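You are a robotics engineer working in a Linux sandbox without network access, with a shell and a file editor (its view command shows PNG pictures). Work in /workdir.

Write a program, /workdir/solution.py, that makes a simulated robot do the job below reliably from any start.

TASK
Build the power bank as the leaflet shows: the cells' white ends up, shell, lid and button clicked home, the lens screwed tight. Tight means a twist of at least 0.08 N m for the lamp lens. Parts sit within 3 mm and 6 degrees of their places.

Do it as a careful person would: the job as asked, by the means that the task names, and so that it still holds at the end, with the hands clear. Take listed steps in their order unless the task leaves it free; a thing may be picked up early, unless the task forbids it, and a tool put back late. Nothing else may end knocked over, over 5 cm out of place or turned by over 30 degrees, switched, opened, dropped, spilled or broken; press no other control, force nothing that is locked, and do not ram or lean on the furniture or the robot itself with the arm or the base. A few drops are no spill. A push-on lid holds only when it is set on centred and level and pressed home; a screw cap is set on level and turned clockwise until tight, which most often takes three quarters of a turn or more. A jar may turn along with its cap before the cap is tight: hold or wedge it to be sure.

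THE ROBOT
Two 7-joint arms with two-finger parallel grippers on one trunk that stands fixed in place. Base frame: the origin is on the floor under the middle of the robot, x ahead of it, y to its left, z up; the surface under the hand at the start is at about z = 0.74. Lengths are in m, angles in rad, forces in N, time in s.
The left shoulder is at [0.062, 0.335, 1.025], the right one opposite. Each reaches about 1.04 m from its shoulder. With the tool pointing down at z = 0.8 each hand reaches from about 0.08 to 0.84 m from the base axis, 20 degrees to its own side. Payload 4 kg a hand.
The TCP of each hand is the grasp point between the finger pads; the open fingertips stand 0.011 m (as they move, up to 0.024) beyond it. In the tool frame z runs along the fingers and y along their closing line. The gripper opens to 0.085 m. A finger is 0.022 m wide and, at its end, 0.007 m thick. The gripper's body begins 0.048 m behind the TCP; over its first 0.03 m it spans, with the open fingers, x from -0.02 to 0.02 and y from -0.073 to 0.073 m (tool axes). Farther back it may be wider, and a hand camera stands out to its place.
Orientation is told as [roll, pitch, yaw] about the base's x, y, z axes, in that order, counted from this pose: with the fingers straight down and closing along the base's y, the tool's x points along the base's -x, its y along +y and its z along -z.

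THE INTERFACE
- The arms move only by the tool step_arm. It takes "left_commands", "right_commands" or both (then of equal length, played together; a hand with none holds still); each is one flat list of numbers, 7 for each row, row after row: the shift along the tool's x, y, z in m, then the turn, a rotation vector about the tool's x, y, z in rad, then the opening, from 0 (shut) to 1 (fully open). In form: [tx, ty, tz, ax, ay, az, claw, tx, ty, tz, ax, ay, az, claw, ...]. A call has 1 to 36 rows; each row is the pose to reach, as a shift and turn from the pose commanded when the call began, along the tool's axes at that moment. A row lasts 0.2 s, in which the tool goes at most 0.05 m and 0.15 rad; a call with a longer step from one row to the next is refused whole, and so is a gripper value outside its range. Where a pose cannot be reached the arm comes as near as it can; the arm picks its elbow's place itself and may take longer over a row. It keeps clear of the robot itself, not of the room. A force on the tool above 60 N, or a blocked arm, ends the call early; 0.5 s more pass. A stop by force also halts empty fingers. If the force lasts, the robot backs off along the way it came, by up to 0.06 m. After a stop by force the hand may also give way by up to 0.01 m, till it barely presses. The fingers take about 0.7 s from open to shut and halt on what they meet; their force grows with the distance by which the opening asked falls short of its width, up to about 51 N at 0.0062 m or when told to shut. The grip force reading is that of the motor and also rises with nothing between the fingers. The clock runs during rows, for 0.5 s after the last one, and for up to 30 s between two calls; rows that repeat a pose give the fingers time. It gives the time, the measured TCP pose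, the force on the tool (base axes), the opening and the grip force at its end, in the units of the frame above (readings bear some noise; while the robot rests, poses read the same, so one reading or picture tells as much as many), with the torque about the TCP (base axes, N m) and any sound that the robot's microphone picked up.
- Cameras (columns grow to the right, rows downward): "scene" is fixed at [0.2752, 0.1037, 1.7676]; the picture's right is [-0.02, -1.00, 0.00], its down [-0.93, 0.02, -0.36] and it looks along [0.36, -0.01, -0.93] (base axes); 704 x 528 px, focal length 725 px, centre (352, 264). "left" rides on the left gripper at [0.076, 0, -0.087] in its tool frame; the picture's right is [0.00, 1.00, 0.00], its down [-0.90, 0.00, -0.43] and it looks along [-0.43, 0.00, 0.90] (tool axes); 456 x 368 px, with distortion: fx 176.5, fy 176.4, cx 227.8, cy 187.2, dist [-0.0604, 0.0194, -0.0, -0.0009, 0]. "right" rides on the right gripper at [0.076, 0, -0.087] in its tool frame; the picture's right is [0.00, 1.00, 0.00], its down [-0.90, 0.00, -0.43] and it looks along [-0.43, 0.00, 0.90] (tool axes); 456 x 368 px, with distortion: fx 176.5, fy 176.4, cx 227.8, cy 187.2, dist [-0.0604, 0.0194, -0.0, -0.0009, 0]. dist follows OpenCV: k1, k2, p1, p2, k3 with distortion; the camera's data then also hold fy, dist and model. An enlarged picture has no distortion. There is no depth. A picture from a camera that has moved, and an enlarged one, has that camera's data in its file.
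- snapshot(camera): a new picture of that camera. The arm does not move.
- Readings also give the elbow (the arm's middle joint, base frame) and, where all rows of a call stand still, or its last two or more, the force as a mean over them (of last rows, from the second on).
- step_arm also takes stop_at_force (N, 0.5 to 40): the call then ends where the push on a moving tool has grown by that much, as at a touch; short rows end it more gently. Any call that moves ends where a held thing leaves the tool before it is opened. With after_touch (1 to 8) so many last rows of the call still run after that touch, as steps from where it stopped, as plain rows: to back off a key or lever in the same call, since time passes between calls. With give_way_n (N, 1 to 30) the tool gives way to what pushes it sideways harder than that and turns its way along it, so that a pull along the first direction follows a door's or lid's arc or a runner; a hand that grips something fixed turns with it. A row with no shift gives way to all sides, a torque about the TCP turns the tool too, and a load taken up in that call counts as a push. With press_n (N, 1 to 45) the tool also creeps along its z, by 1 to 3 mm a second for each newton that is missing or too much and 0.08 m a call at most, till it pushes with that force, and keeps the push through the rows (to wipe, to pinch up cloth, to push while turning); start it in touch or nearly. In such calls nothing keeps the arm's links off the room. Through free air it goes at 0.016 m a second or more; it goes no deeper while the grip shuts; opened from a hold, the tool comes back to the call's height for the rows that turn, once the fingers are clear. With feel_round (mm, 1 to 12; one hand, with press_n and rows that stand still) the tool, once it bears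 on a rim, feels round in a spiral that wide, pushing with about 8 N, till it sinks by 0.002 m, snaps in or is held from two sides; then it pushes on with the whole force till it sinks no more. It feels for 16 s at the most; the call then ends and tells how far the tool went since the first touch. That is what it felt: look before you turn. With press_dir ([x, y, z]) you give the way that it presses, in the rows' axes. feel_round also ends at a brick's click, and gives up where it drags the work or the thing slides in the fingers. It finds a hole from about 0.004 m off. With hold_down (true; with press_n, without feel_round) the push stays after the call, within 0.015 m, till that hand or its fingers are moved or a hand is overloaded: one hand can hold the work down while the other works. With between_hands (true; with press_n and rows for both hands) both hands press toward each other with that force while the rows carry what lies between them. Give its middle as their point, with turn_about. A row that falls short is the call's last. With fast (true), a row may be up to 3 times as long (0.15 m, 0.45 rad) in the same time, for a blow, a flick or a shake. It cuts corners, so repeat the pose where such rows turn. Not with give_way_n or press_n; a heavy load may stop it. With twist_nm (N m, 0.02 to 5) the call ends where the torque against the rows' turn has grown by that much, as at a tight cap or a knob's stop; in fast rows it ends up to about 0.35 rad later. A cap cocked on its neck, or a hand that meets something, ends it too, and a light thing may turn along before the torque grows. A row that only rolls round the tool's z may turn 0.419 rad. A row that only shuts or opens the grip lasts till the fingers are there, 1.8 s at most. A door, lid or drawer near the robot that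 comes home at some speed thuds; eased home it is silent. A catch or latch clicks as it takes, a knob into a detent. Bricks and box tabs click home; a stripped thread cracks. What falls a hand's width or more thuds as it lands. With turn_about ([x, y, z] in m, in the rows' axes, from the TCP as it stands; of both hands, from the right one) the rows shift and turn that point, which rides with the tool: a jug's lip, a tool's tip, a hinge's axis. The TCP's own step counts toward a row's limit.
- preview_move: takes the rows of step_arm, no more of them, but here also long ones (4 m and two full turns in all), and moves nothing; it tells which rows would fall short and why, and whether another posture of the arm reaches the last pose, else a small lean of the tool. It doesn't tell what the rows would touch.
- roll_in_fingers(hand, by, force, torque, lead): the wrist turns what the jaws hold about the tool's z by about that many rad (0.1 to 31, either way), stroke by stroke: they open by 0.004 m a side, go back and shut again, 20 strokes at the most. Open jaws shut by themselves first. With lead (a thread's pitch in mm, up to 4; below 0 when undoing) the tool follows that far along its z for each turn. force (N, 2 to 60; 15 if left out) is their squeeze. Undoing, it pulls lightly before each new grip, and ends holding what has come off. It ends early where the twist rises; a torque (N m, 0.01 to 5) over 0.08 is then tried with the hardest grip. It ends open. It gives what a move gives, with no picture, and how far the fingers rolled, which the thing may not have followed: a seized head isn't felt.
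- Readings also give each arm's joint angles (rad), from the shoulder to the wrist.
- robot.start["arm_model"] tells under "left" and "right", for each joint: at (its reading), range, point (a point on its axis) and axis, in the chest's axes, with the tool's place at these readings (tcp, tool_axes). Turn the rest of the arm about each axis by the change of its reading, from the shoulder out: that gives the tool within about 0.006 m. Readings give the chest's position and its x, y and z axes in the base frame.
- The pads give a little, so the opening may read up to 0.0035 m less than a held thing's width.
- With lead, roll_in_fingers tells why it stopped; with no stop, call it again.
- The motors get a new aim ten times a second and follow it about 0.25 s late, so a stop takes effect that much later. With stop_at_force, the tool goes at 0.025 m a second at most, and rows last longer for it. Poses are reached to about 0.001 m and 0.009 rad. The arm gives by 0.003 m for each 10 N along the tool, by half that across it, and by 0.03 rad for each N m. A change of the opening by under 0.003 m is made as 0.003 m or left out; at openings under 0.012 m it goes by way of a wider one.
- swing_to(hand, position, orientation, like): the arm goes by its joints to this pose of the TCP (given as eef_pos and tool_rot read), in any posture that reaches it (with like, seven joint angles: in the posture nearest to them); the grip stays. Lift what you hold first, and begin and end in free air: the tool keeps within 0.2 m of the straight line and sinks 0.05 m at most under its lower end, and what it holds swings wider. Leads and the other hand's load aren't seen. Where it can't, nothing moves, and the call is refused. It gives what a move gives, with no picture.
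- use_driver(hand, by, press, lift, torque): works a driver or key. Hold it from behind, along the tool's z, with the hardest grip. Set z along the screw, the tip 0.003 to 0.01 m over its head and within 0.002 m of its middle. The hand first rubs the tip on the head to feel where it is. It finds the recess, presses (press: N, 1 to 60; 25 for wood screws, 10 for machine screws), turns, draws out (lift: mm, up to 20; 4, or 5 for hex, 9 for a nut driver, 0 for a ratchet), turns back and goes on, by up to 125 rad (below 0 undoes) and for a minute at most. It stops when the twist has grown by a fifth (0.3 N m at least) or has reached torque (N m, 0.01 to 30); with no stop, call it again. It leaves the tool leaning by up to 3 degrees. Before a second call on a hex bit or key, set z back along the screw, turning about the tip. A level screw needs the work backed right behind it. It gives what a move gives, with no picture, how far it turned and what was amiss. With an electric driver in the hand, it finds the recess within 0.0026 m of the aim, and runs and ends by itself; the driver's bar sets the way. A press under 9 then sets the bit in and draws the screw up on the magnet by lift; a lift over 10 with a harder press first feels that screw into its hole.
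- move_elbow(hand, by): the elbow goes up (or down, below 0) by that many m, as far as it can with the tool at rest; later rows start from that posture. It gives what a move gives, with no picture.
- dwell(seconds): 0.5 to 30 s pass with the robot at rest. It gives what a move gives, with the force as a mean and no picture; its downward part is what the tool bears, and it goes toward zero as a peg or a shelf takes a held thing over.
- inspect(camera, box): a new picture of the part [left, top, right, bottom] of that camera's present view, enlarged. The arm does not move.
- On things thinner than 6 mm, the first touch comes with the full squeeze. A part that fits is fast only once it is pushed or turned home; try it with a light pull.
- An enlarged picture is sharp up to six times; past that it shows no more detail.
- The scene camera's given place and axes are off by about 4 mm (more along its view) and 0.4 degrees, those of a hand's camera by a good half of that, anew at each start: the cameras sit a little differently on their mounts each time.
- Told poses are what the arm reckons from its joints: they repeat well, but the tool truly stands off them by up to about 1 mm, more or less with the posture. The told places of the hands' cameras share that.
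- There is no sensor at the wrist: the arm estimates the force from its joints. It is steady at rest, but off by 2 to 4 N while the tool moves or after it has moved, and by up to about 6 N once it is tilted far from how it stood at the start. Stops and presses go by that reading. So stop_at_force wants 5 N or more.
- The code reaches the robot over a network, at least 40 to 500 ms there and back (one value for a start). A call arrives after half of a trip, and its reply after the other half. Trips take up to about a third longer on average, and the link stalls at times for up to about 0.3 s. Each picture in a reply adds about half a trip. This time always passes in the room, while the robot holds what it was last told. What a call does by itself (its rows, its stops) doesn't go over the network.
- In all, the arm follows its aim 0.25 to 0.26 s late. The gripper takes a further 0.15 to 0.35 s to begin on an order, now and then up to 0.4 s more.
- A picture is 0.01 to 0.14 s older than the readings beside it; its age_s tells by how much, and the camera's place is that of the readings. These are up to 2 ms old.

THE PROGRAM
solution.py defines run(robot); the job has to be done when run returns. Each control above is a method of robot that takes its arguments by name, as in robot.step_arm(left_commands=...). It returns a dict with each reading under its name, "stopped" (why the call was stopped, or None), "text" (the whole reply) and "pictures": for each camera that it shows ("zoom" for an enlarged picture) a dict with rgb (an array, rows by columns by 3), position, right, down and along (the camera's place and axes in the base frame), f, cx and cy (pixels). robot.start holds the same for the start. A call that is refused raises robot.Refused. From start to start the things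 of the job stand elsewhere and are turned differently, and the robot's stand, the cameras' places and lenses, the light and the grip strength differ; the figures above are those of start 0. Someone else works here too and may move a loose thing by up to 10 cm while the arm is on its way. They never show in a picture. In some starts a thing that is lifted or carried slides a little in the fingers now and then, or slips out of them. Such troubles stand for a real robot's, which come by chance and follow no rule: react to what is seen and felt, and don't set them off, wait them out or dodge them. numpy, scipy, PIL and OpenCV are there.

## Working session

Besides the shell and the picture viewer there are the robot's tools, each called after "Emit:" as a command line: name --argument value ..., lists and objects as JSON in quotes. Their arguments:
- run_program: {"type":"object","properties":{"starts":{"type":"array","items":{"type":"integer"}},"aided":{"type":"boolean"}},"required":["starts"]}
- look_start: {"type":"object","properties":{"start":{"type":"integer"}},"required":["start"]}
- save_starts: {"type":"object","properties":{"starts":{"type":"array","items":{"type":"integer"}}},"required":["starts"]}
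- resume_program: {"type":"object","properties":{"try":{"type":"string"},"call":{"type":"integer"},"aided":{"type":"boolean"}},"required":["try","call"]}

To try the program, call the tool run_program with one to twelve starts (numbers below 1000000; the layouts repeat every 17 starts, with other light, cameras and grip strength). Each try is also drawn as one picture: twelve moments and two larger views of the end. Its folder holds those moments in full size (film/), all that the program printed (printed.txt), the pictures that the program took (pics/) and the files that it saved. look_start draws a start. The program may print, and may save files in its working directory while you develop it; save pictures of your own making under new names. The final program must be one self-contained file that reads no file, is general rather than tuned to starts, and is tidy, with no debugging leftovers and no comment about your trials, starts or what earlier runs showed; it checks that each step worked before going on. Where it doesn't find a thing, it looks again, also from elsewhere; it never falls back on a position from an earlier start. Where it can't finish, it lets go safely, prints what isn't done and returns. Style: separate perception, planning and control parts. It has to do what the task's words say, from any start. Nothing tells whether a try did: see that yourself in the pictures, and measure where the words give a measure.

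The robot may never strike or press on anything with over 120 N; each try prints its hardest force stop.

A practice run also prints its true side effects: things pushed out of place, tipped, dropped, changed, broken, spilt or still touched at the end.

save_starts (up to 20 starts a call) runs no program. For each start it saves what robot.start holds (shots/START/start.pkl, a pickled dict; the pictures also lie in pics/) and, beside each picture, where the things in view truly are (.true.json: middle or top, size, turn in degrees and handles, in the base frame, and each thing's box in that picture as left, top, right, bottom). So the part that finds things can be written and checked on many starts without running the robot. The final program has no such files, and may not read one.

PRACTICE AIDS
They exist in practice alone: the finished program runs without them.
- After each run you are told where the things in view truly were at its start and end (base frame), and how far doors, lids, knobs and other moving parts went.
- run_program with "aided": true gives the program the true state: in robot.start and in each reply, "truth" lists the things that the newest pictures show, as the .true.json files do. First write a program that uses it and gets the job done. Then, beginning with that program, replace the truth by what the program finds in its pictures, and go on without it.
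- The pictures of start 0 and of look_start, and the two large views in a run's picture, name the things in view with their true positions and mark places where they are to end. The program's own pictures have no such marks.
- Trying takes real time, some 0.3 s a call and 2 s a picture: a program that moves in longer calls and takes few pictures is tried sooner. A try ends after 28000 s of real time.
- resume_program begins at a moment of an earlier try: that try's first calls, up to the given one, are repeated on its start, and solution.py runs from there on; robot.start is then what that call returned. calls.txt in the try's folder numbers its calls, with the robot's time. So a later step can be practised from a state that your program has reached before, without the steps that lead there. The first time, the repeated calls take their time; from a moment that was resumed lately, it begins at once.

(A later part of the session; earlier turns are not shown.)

View /workdir/tmp/a.png

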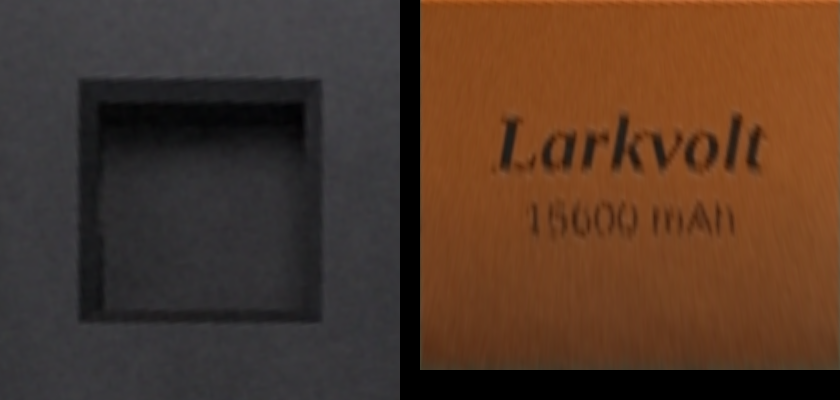

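```bash
cd /workdir && cat build.py && for f in src/*.py; do echo "=== $f"; cat $f; done
```

```text
import sys,glob
parts=[open(f).read().strip('\n') for f in sorted(glob.glob('/workdir/src/*.py'))]
parts+=[open(f).read().strip('\n') for f in sys.argv[1:]]
text='\n\n\n'.join(parts)+'\n'
compile(text,'solution.py','exec')
open('/workdir/solution.py','w').write(text)
open('/workdir/lib.py','w').write(text)
print(len(text.splitlines()),'lines')
=== src/a_geometry.py
"""Builds the power bank: cells, contact cover, board, shell, lid, lens and button.

Perception finds the parts by colour and fits their known shapes to the edges in the hand cameras'
pictures. Planning picks arm, grip and set-down places that are in reach and clear of everything else.
Control carries that out with guarded moves and checks every step by sight, touch and sound.
Poses are 4 x 4 matrices, lengths are in metres.
"""
import itertools
from dataclasses import dataclass, field

import cv2
import numpy as np
from scipy.optimize import least_squares
from scipy.spatial.transform import Rotation

MM = 0.001
DEG = np.pi / 180
X, Y, Z = np.eye(3)
TOOL_DOWN = np.diag([-1.0, 1.0, -1.0])


class Trouble(Exception):
    """A step did not work out."""


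# ======================================================================================== geometry

def unit(v):
    return np.asarray(v, float) / np.linalg.norm(v)


def turn(vector):
    """Rotation matrix of a rotation vector."""
    return cv2.Rodrigues(np.asarray(vector, float))[0]


def turn_vector(rotation):
    return Rotation.from_matrix(rotation).as_rotvec()


def turn_onto(a, b):
    """The least rotation that takes direction a to direction b."""
    axis = np.cross(a, b)
    if np.linalg.norm(axis) < 1e-9:
        return np.eye(3) if np.dot(a, b) > 0 else turn(np.pi * unit(np.cross(a, [0.6, 0.8, 0.1])))
    return turn(unit(axis) * angle_between(a, b))


def angle_between(a, b):
    return float(np.arctan2(np.linalg.norm(np.cross(a, b)), np.dot(a, b)))


def wrap(angle):
    return (angle + np.pi) % (2 * np.pi) - np.pi


def make_pose(position=(0, 0, 0), rotation=None):
    pose = np.eye(4)
    pose[:3, 3] = position
    if rotation is not None:
        pose[:3, :3] = rotation
    return pose


def inverse(pose):
    return make_pose(-pose[:3, :3].T @ pose[:3, 3], pose[:3, :3].T)


def apply(pose, points):
    return np.asarray(points, float) @ pose[:3, :3].T + pose[:3, 3]


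def shifted(pose, shift):
    """The pose moved along the axes of the frame that it is given in."""
    return make_pose(pose[:3, 3] + shift, pose[:3, :3])


def nudged(pose, step):
    """The pose after a shift and a turn (six numbers) along its own axes."""
    return pose @ make_pose(step[:3], turn(step[3:]))


def difference(a, b):
    """The step that nudges pose a into pose b."""
    relative = inverse(a) @ b
    return np.r_[relative[:3, 3], turn_vector(relative[:3, :3])]


def tool_down(position, yaw=0.0):
    return make_pose(position, turn(yaw * Z) @ TOOL_DOWN)


def box_corners(low, high):
    return np.array(list(itertools.product(*zip(low, high))), float)
=== src/b_models.py
# ======================================================================================== the parts

# Colour channels, as weights on R, G and B, in which a surface stands out from what is round it.
CHANNELS = {
    "bright": (0.3, 0.4, 0.3), "dark": (-0.3, -0.4, -0.3), "purple": (0.3, -1.0, 0.7), "warm": (0.7, -0.5, -0.2),
    "blue": (-0.4, -0.3, 0.7), "yellow": (0.35, 0.35, -0.7), "green": (-1.0, 1.45, -1.0), "any": None,
}


@dataclass
class Patch:
    """A convex shape whose outline shows as an edge; a flat one shows only from its normal's side."""
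    points: np.ndarray
    channel: str
    normal: np.ndarray = None


def rectangle(length, width, z, x=0.0, y=0.0):
    return np.array([[x + i * length / 2, y + j * width / 2, z] for i in (-1, 1) for j in (-1, 1)]) * MM


def circle(diameter, z, x=0.0, y=0.0, count=40):
    angles = np.arange(count) * 2 * np.pi / count
    return np.c_[x + diameter / 2 * np.cos(angles), y + diameter / 2 * np.sin(angles), np.full(count, z)] * MM


def block(length, width, bottom, top):
    return np.r_[rectangle(length, width, bottom), rectangle(length, width, top)]
=== src/c_vision.py
# ======================================================================================== perception

class View:
    """An enlarged (so undistorted) picture with the pose of its camera."""

    def __init__(self, picture, camera, tool=None, opening=None):
        self.rgb = np.asarray(picture["rgb"], np.float32)
        self.focal = picture["f"]
        self.centre = np.array([picture["cx"], picture["cy"]]) - 0.5
        self.size = np.array(self.rgb.shape[1::-1])
        self.camera, self.tool, self.opening = camera, tool, opening
        self._channels = {}

    def project(self, points):
        local = apply(inverse(self.camera), points)
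        return self.focal * local[..., :2] / np.maximum(local[..., 2:], 1e-3) + self.centre

    def on_plane(self, pixels, height):
        """Where the rays through some pixels meet a level plane."""
        flat = (np.asarray(pixels, float) - self.centre) / self.focal
        rays = np.concatenate([flat, np.ones_like(flat[..., :1])], -1) @ self.camera[:3, :3].T
        return self.camera[:3, 3] + rays * (height - self.camera[2, 3]) / np.minimum(rays[..., 2:], -1e-3)

    def contains(self, pixels, margin=0):
        return ((pixels >= margin) & (pixels <= self.size - 1 - margin)).all(-1)

    def channel(self, name):
        if name not in self._channels:
            weights = CHANNELS[name]
            plain = self.rgb if weights is None else self.rgb @ np.float32(weights)
            self._channels[name] = cv2.GaussianBlur(plain, (0, 0), 0.9)
        return self._channels[name]


def outline_samples(view, patch, pose, spacing):
    """Points along a patch's outline: the two corners each lies between, its share, and its length in pixels."""
    pixels = view.project(apply(pose, patch.points))
    first = cv2.convexHull(pixels.astype(np.float32), returnPoints=False).ravel()
    second = np.roll(first, -1)
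    lengths = np.linalg.norm(pixels[second] - pixels[first], axis=1)
    counts = np.clip((lengths / spacing).astype(int), 1, 100)
    side = np.repeat(np.arange(len(first)), counts)
    share = (np.arange(len(side)) - np.repeat(np.cumsum(counts) - counts, counts) + 0.5) / counts[side]
    along = (pixels[second] - pixels[first])[side] / np.maximum(lengths[side, None], 1e-9)
    return first[side], second[side], share[:, None], along, (lengths / counts)[side]


def find_edges(view, channel, pixels, along, reach):
    """Searches across an outline for the step down of a channel: its distance outward, and its steepness."""
    outward = np.c_[along[:, 1], -along[:, 0]]
    steps = np.arange(-reach - 2, reach + 3)
    grid = (pixels[:, None, None] + steps[None, :, None, None] * outward[:, None, None]
            + np.array([-2.0, 0.0, 2.0])[None, None, :, None] * along[:, None, None]).astype(np.float32)
    image = view.channel(channel)
    values = cv2.remap(image, grid.reshape(len(pixels), -1, 2), None, cv2.INTER_LINEAR, borderMode=cv2.BORDER_REPLICATE)
    profile = values.reshape(len(pixels), len(steps), 3, -1).mean(2)
    slope = (profile[:, :-2] - profile[:, 2:]) / 2
    slope = slope[..., 0] if image.ndim == 2 else np.sqrt((slope ** 2).mean(-1))
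    inner = slope[:, 1:-1]
    peaks = np.where((inner >= slope[:, :-2]) & (inner >= slope[:, 2:]), np.maximum(inner, 0), 0)
    best = np.argmax(np.sqrt(peaks) * np.exp(-0.5 * (steps[2:-2] / reach) ** 2), axis=1)
    rows = np.arange(len(pixels))
    before, peak, after = slope[rows, best], slope[rows, best + 1], slope[rows, best + 2]
    fraction = np.clip(0.5 * (after - before) / np.maximum(2 * peak - before - after, 1e-6), -0.5, 0.5)
    return outward, steps[2:-2][best] + fraction, peaks[rows, best]
=== src/d_kinematics.py
# ======================================================================================== planning

class Kinematics:
    """One arm's joints, and the elbow-up posture in which it takes a tool pose."""

    SWIVELS = (0.0, 0.35, -0.35, 0.7, -0.7)
    LIMIT_MARGIN = np.array([0.3, 0.15, 0.3, 0.3, 0.3, 0.12, 0.3])
    ELBOW, WRIST = 3, 5

    def __init__(self, model, chest):
        self.at = np.array(model["at"])
        self.range = np.array(model["range"])
        self.points = apply(chest, model["point"])
        self.axes = np.array([unit(chest[:3, :3] @ axis) for axis in model["axis"]])
        self.tool = chest @ make_pose(model["tcp"], Rotation.from_matrix(np.array(model["tool_axes"]).T).as_matrix())
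        self.shoulder = self.points[1]
        self.hand_length = np.linalg.norm(self.tool[:3, 3] - self.points[self.WRIST])
        self.upper = np.linalg.norm(self.points[self.ELBOW] - self.shoulder)
        self.fore = np.linalg.norm(self.points[self.WRIST] - self.points[self.ELBOW])
        self._aims = {}

    def forward(self, q):
        """Tool pose, a point on each joint's axis, and the axes."""
        rotation, shift = np.eye(3), np.zeros(3)
        points, axes = np.empty((7, 3)), np.empty((7, 3))
        for k in range(7):
            points[k], axes[k] = rotation @ self.points[k] + shift, rotation @ self.axes[k]
            rotation = rotation @ turn(self.axes[k] * (q[k] - self.at[k]))
            shift = points[k] - rotation @ self.points[k]
        return make_pose(shift, rotation) @ self.tool, points, axes

    def aim(self, pose, q):
        """Joints near q that give the pose's place and z axis; the third and the last joint stay."""
        q, free = np.array(q, float), [0, 1, 3, 4, 5]
        for _ in range(30):
            tool, points, axes = self.forward(q)
            error = np.r_[pose[:3, 3] - tool[:3, 3], 0.3 * np.cross(tool[:3, 2], pose[:3, 2])]
            if np.linalg.norm(error) < 2e-4:
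                return q
            tilting = axes - np.outer(axes @ tool[:3, 2], tool[:3, 2])
            jacobian = np.c_[np.cross(axes, tool[:3, 3] - points), 0.3 * tilting][free]
            step = np.linalg.solve(jacobian @ jacobian.T + 1e-5 * np.eye(5), jacobian @ error)
            q[free] += step * min(1.0, 0.4 / np.abs(step).max())
        return None

    def rolled(self, pose, q):
        """q with the last joint turned the short way to the pose's roll, and the joints' places."""
        tool, points, axes = self.forward(q)
        roll = np.arctan2(np.cross(tool[:3, 0], pose[:3, 0]) @ axes[6], tool[:3, 0] @ pose[:3, 0])
        return np.r_[q[:6], q[6] + roll], points

    def postures(self, pose):
        """Yields joint angles, well inside their ranges, for a pose, with the joints' places."""
        reach = pose[:3, 3] - self.hand_length * pose[:3, 2] - self.shoulder
        span = np.linalg.norm(reach)
        if not 0.3 < span < self.upper + self.fore - 0.008:
            return
        bend = np.arccos((span ** 2 - self.upper ** 2 - self.fore ** 2) / (2 * self.upper * self.fore))
        lean = np.arccos(reach[2] / span) - np.arcsin(self.fore * np.sin(bend) / span)
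        heading = np.arctan2(reach[1], reach[0]) * np.sign(self.axes[0][2])
        for swivel in self.SWIVELS:
            key = (*np.round(pose[:3, 3], 3), *np.round(pose[:3, 2], 2), swivel)
            if key not in self._aims:
                self._aims[key] = self.aim(pose, [heading, lean, swivel, bend, 0, 1.2, 0])
            if self._aims[key] is None:
                continue
            q, points = self.rolled(pose, self._aims[key])
            q = wrap(q)
            inside = (q > self.range[:, 0] + self.LIMIT_MARGIN) & (q < self.range[:, 1] - self.LIMIT_MARGIN)
            if inside.all() and q[5] > 0.15:
                yield q, points
```

```bash
cd /workdir && cat dev/q.py && cat dev/dims.py && cat tmp/tab.py tmp/pk.py tmp/mont.py && ls runs shots
```

```text
import pickle,time
class Q:
    def __init__(s,robot):
        s.r=robot; s.st=dict(robot.start); s.g={'left':1.,'right':1.}; s.pics=[]
        chest=make_pose(robot.start['chest position'])
        s.k={h:Kinematics(robot.start['arm_model'][h],chest) for h in s.g}
    def pose(s,h): return make_pose(s.st[h+'_eef_pos'],Rotation.from_euler('xyz',s.st[h+'_tool_rot']).as_matrix()@TOOL_DOWN)
    def log(s,n,h,T,r,t,t0):
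        s.st.update(r); d=difference(s.pose(h),T)
        print(n,h,T[:3,3].round(3),'err',(d[:3]*1e3).round(1),(d[3:]/DEG).round(1),r['stopped'],r[h+'_joint angles'],'w',r[h+'_width'],'F',r[h+'_force'],'sim %.1f real %.1f'%(r['time']-t0,time.time()-t))
    def swing(s,h,T):
        q,pts=next(s.k[h].postures(T)); t=time.time(); t0=s.st['time']
        print('   like',q.round(3))
        r=s.r.swing_to(hand=h,position=[float(x) for x in T[:3,3]],orientation=[float(x) for x in Rotation.from_matrix(T[:3,:3]@TOOL_DOWN).as_euler('xyz')],like=[float(x) for x in q])
        s.log('swing',h,T,r,t,t0)
    def go(s,h,T=None,g=None,step=0.04,hold=1,**kw):
        if T is None: T=s.pose(h)
        if g is not None: s.g[h]=g
        d=difference(s.pose(h),T)
        n=int(max(1,np.ceil(np.linalg.norm(d[:3])/step),np.ceil(np.linalg.norm(d[3:])/0.14)))
        rows=[[*(d*k/n),s.g[h]] for k in range(1,n+1)]
        rows+=[rows[-1]]*hold
        t=time.time(); t0=s.st['time']
        r=s.r.step_arm(**{h+'_commands':[float(x) for x in np.ravel(rows)]},**kw)
        s.log('go',h,T,r,t,t0); return r
    def zoom(s,h,P,half,label=''):
        T=s.pose(h)
        A=T@make_pose([.076,0,-.087],np.array([[0,1,0],[-.9027,0,-.4303],[-.4303,0,.9027]]).T)
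        v=apply(inverse(A),P); x=v[:2]/v[2]; r2=x@x
        x=x*(1-.0604*r2+.0194*r2*r2)
        u=176.5*x+[227.8,187.2]; hw=176.5*half/v[2]
        box=[max(0,u[0]-hw*1.22),max(0,u[1]-hw),min(456,u[0]+hw*1.22),min(368,u[1]+hw)]
        r=s.r.inspect(camera=h,box=[int(b) for b in box])
        print('zoom',len(s.pics),label)
        s.pics.append(dict(pic=r['pictures']['zoom'],hand=h,pose=T,label=label,truth=r.get('truth'),w=s.st[h+'_width'])); s.save()
    def szoom(s,P,half,label=''):
        c=s.r.start['pictures']['scene']
        v=np.array([c['right'],c['down'],c['along']])@(np.array(P)-c['position'])
        u=c['f']*v[:2]/v[2]+[c['cx'],c['cy']]; hw=c['f']*half/v[2]
        box=[max(0,u[0]-hw*4/3),max(0,u[1]-hw),min(704,u[0]+hw*4/3),min(528,u[1]+hw)]
        r=s.r.inspect(camera='scene',box=[int(b) for b in box])
        print('szoom',len(s.pics),label)
        s.pics.append(dict(pic=r['pictures']['zoom'],hand='scene',pose={h:s.pose(h) for h in s.g},label=label,truth=r.get('truth'),w={h:s.st[h+'_width'] for h in s.g})); s.save()
    def save(s): pickle.dump(s.pics,open('pics.pkl','wb'))
def tip(w): return 0.011+np.sqrt(.0571**2-(w/2-.005)**2)-.0430
# joint fit of part dimensions and poses over several views (development only)
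import sys,pickle,json; sys.path.insert(0,'/workdir')
from lib import *
from PIL import Image
def told(p): return make_pose(p['position'],Rotation.from_matrix(np.array([p['right'],p['down'],p['along']]).T).as_matrix())
def match(view,patches,pose,reach,hide=None):
    out=[]
    for k,pa in enumerate(patches):
        if pa.normal is not None and (pose[:3,:3]@pa.normal)@unit(view.camera[:3,3]-apply(pose,pa.points.mean(0)))<0.15: continue
        i,j,t,al,ln=outline_samples(view,pa,pose,5)
        P=apply(pose,pa.points[i]*(1-t)+pa.points[j]*t); px=view.project(P); ok=view.contains(px,4)
        if hide: ok&=~hide(view,P)
        if not ok.any(): continue
        i,j,t,al,ln,px=i[ok],j[ok],t[ok],al[ok],ln[ok],px[ok]
        n,d,s=find_edges(view,pa.channel,px,al,reach)
        out.append((k,i,j,t,n,px+n*d[:,None],np.sqrt(ln/5)*np.clip((s-0.7)/4,0,1)))
    return out
def resid(view,patches,pose,M):
    return np.concatenate([((view.project(apply(pose,patches[k].points[i]*(1-t)+patches[k].points[j]*t))-e)*n).sum(1)*w for k,i,j,t,n,e,w in M] or [np.zeros(0)])
def draw(view,patches,pose,scale=2):
    im=cv2.resize(view.rgb.astype(np.uint8),None,fx=scale,fy=scale,interpolation=cv2.INTER_CUBIC)
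    for pa in patches:
        if pa.normal is not None and (pose[:3,:3]@pa.normal)@unit(view.camera[:3,3]-apply(pose,pa.points.mean(0)))<0.15: continue
        i,j,t,al,ln=outline_samples(view,pa,pose,5)
        for p in view.project(apply(pose,pa.points[i]*(1-t)+pa.points[j]*t)):
            cv2.circle(im,tuple(np.round(((p+.5)*scale-.5)*16).astype(int)),14,(255,0,255),-1,cv2.LINE_AA,4)
    return im
def sheet(ims,nc,out):
    w=max(i.shape[1] for i in ims); h=max(i.shape[0] for i in ims)
    W=Image.new('RGB',(w*nc,h*((len(ims)+nc-1)//nc)))
    for k,i in enumerate(ims): W.paste(Image.fromarray(i),((k%nc)*w,(k//nc)*h))
    W.save(out)
def solve(views,poses,make,par,free,reaches=(14,9,6,4,3,3),sig=None,shared=False):
    """per-view poses (or one shared) + free parameters"""
    par=dict(par); poses=list(poses)
    for it,reach in enumerate(reaches):
        fr=free if it>=2 else []
        Ms=[match(v,make(par),poses[0 if shared else k],reach) for k,v in enumerate(views)]
        def f(x):
            p=dict(par); p.update({n:par[n]+x[k] for k,n in enumerate(fr)}); pa=make(p); x=x[len(fr):].reshape(-1,6)
            T=[nudged(T0,d*[MM,MM,MM,.01,.01,.01]) for T0,d in zip(poses,x)]
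            return np.concatenate([resid(v,pa,T[0 if shared else k],Ms[k]) for k,v in enumerate(views)]+[x.ravel()*0.3])
        r=least_squares(f,np.zeros(len(fr)+6*len(poses)),loss='cauchy',f_scale=reach/5,diff_step=None,max_nfev=12)
        par.update({n:par[n]+r.x[k] for k,n in enumerate(fr)})
        poses=[nudged(T0,d*[MM,MM,MM,.01,.01,.01]) for T0,d in zip(poses,r.x[len(fr):].reshape(-1,6))]
    print({n:round(par[n],2) for n in free},'median',np.median(np.abs(r.fun[r.fun!=0])).round(2))
    return par,poses
import json,pickle,sys,numpy as np
for i in map(int,sys.argv[1:]):
    s=pickle.load(open(f'shots/{i}/start.pkl','rb'))
    th={}
    for c in ['scene','left','right']:
        for t in json.load(open(f'shots/{i}/pics/000_{c}.true.json'))['things']:
            th[(t['name'],tuple(t['centre']))]=t
    p=s['pictures']['scene']
    print('==',i,'cam',p['position'],p['f'],'L',s['left_eef_pos'],'R',s['right_eef_pos'],s['chest position'][2])
    cells=[]
    for (n,c),t in sorted(th.items()):
        if n=='lithium cell' and t['tilt']==0: cells.append((c[0],c[1],t['foot_top_z'][0])); continue
        print('  ',n[-12:],c,t['yaw'],t['tilt'],t['foot_top_z'], {k:v for k,v in t.items() if k not in('name','centre','yaw','tilt','foot_top_z','box','size')} or '')
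    print('   cells',cells)
import sys,pickle
from PIL import Image
import numpy as np
P=pickle.load(open(sys.argv[1]+'/pics.pkl','rb')); out=sys.argv[2]; nc=int(sys.argv[3]); idx=list(map(int,sys.argv[4:])) or range(len(P))
ims=[Image.fromarray(P[i]['pic']['rgb']) for i in idx]
w=max(i.width for i in ims); h=max(i.height for i in ims)
W=Image.new('RGB',(w*nc,h*((len(ims)+nc-1)//nc)))
for k,i in enumerate(ims): W.paste(i,((k%nc)*w,(k//nc)*h))
W.save(out)
import sys
from PIL import Image
out=sys.argv[1]; nc=int(sys.argv[2]); sc=float(sys.argv[3]); fs=sys.argv[4:]
ims=[Image.open(f).convert('RGB') for f in fs]
ims=[i.resize((int(i.width*sc),int(i.height*sc)),Image.LANCZOS) if sc!=1 else i for i in ims]
w=max(i.width for i in ims); h=max(i.height for i in ims)
W=Image.new('RGB',(w*nc,h*((len(ims)+nc-1)//nc)))
for k,i in enumerate(ims): W.paste(i,((k%nc)*w,(k//nc)*h))
W.save(out)
runs:
002_start0
003_start0
004_start8
005_start8
006_start13

shots:
0
1
10
11
12
13
14
15
16
2
3
4
5
6
7
8
9
```

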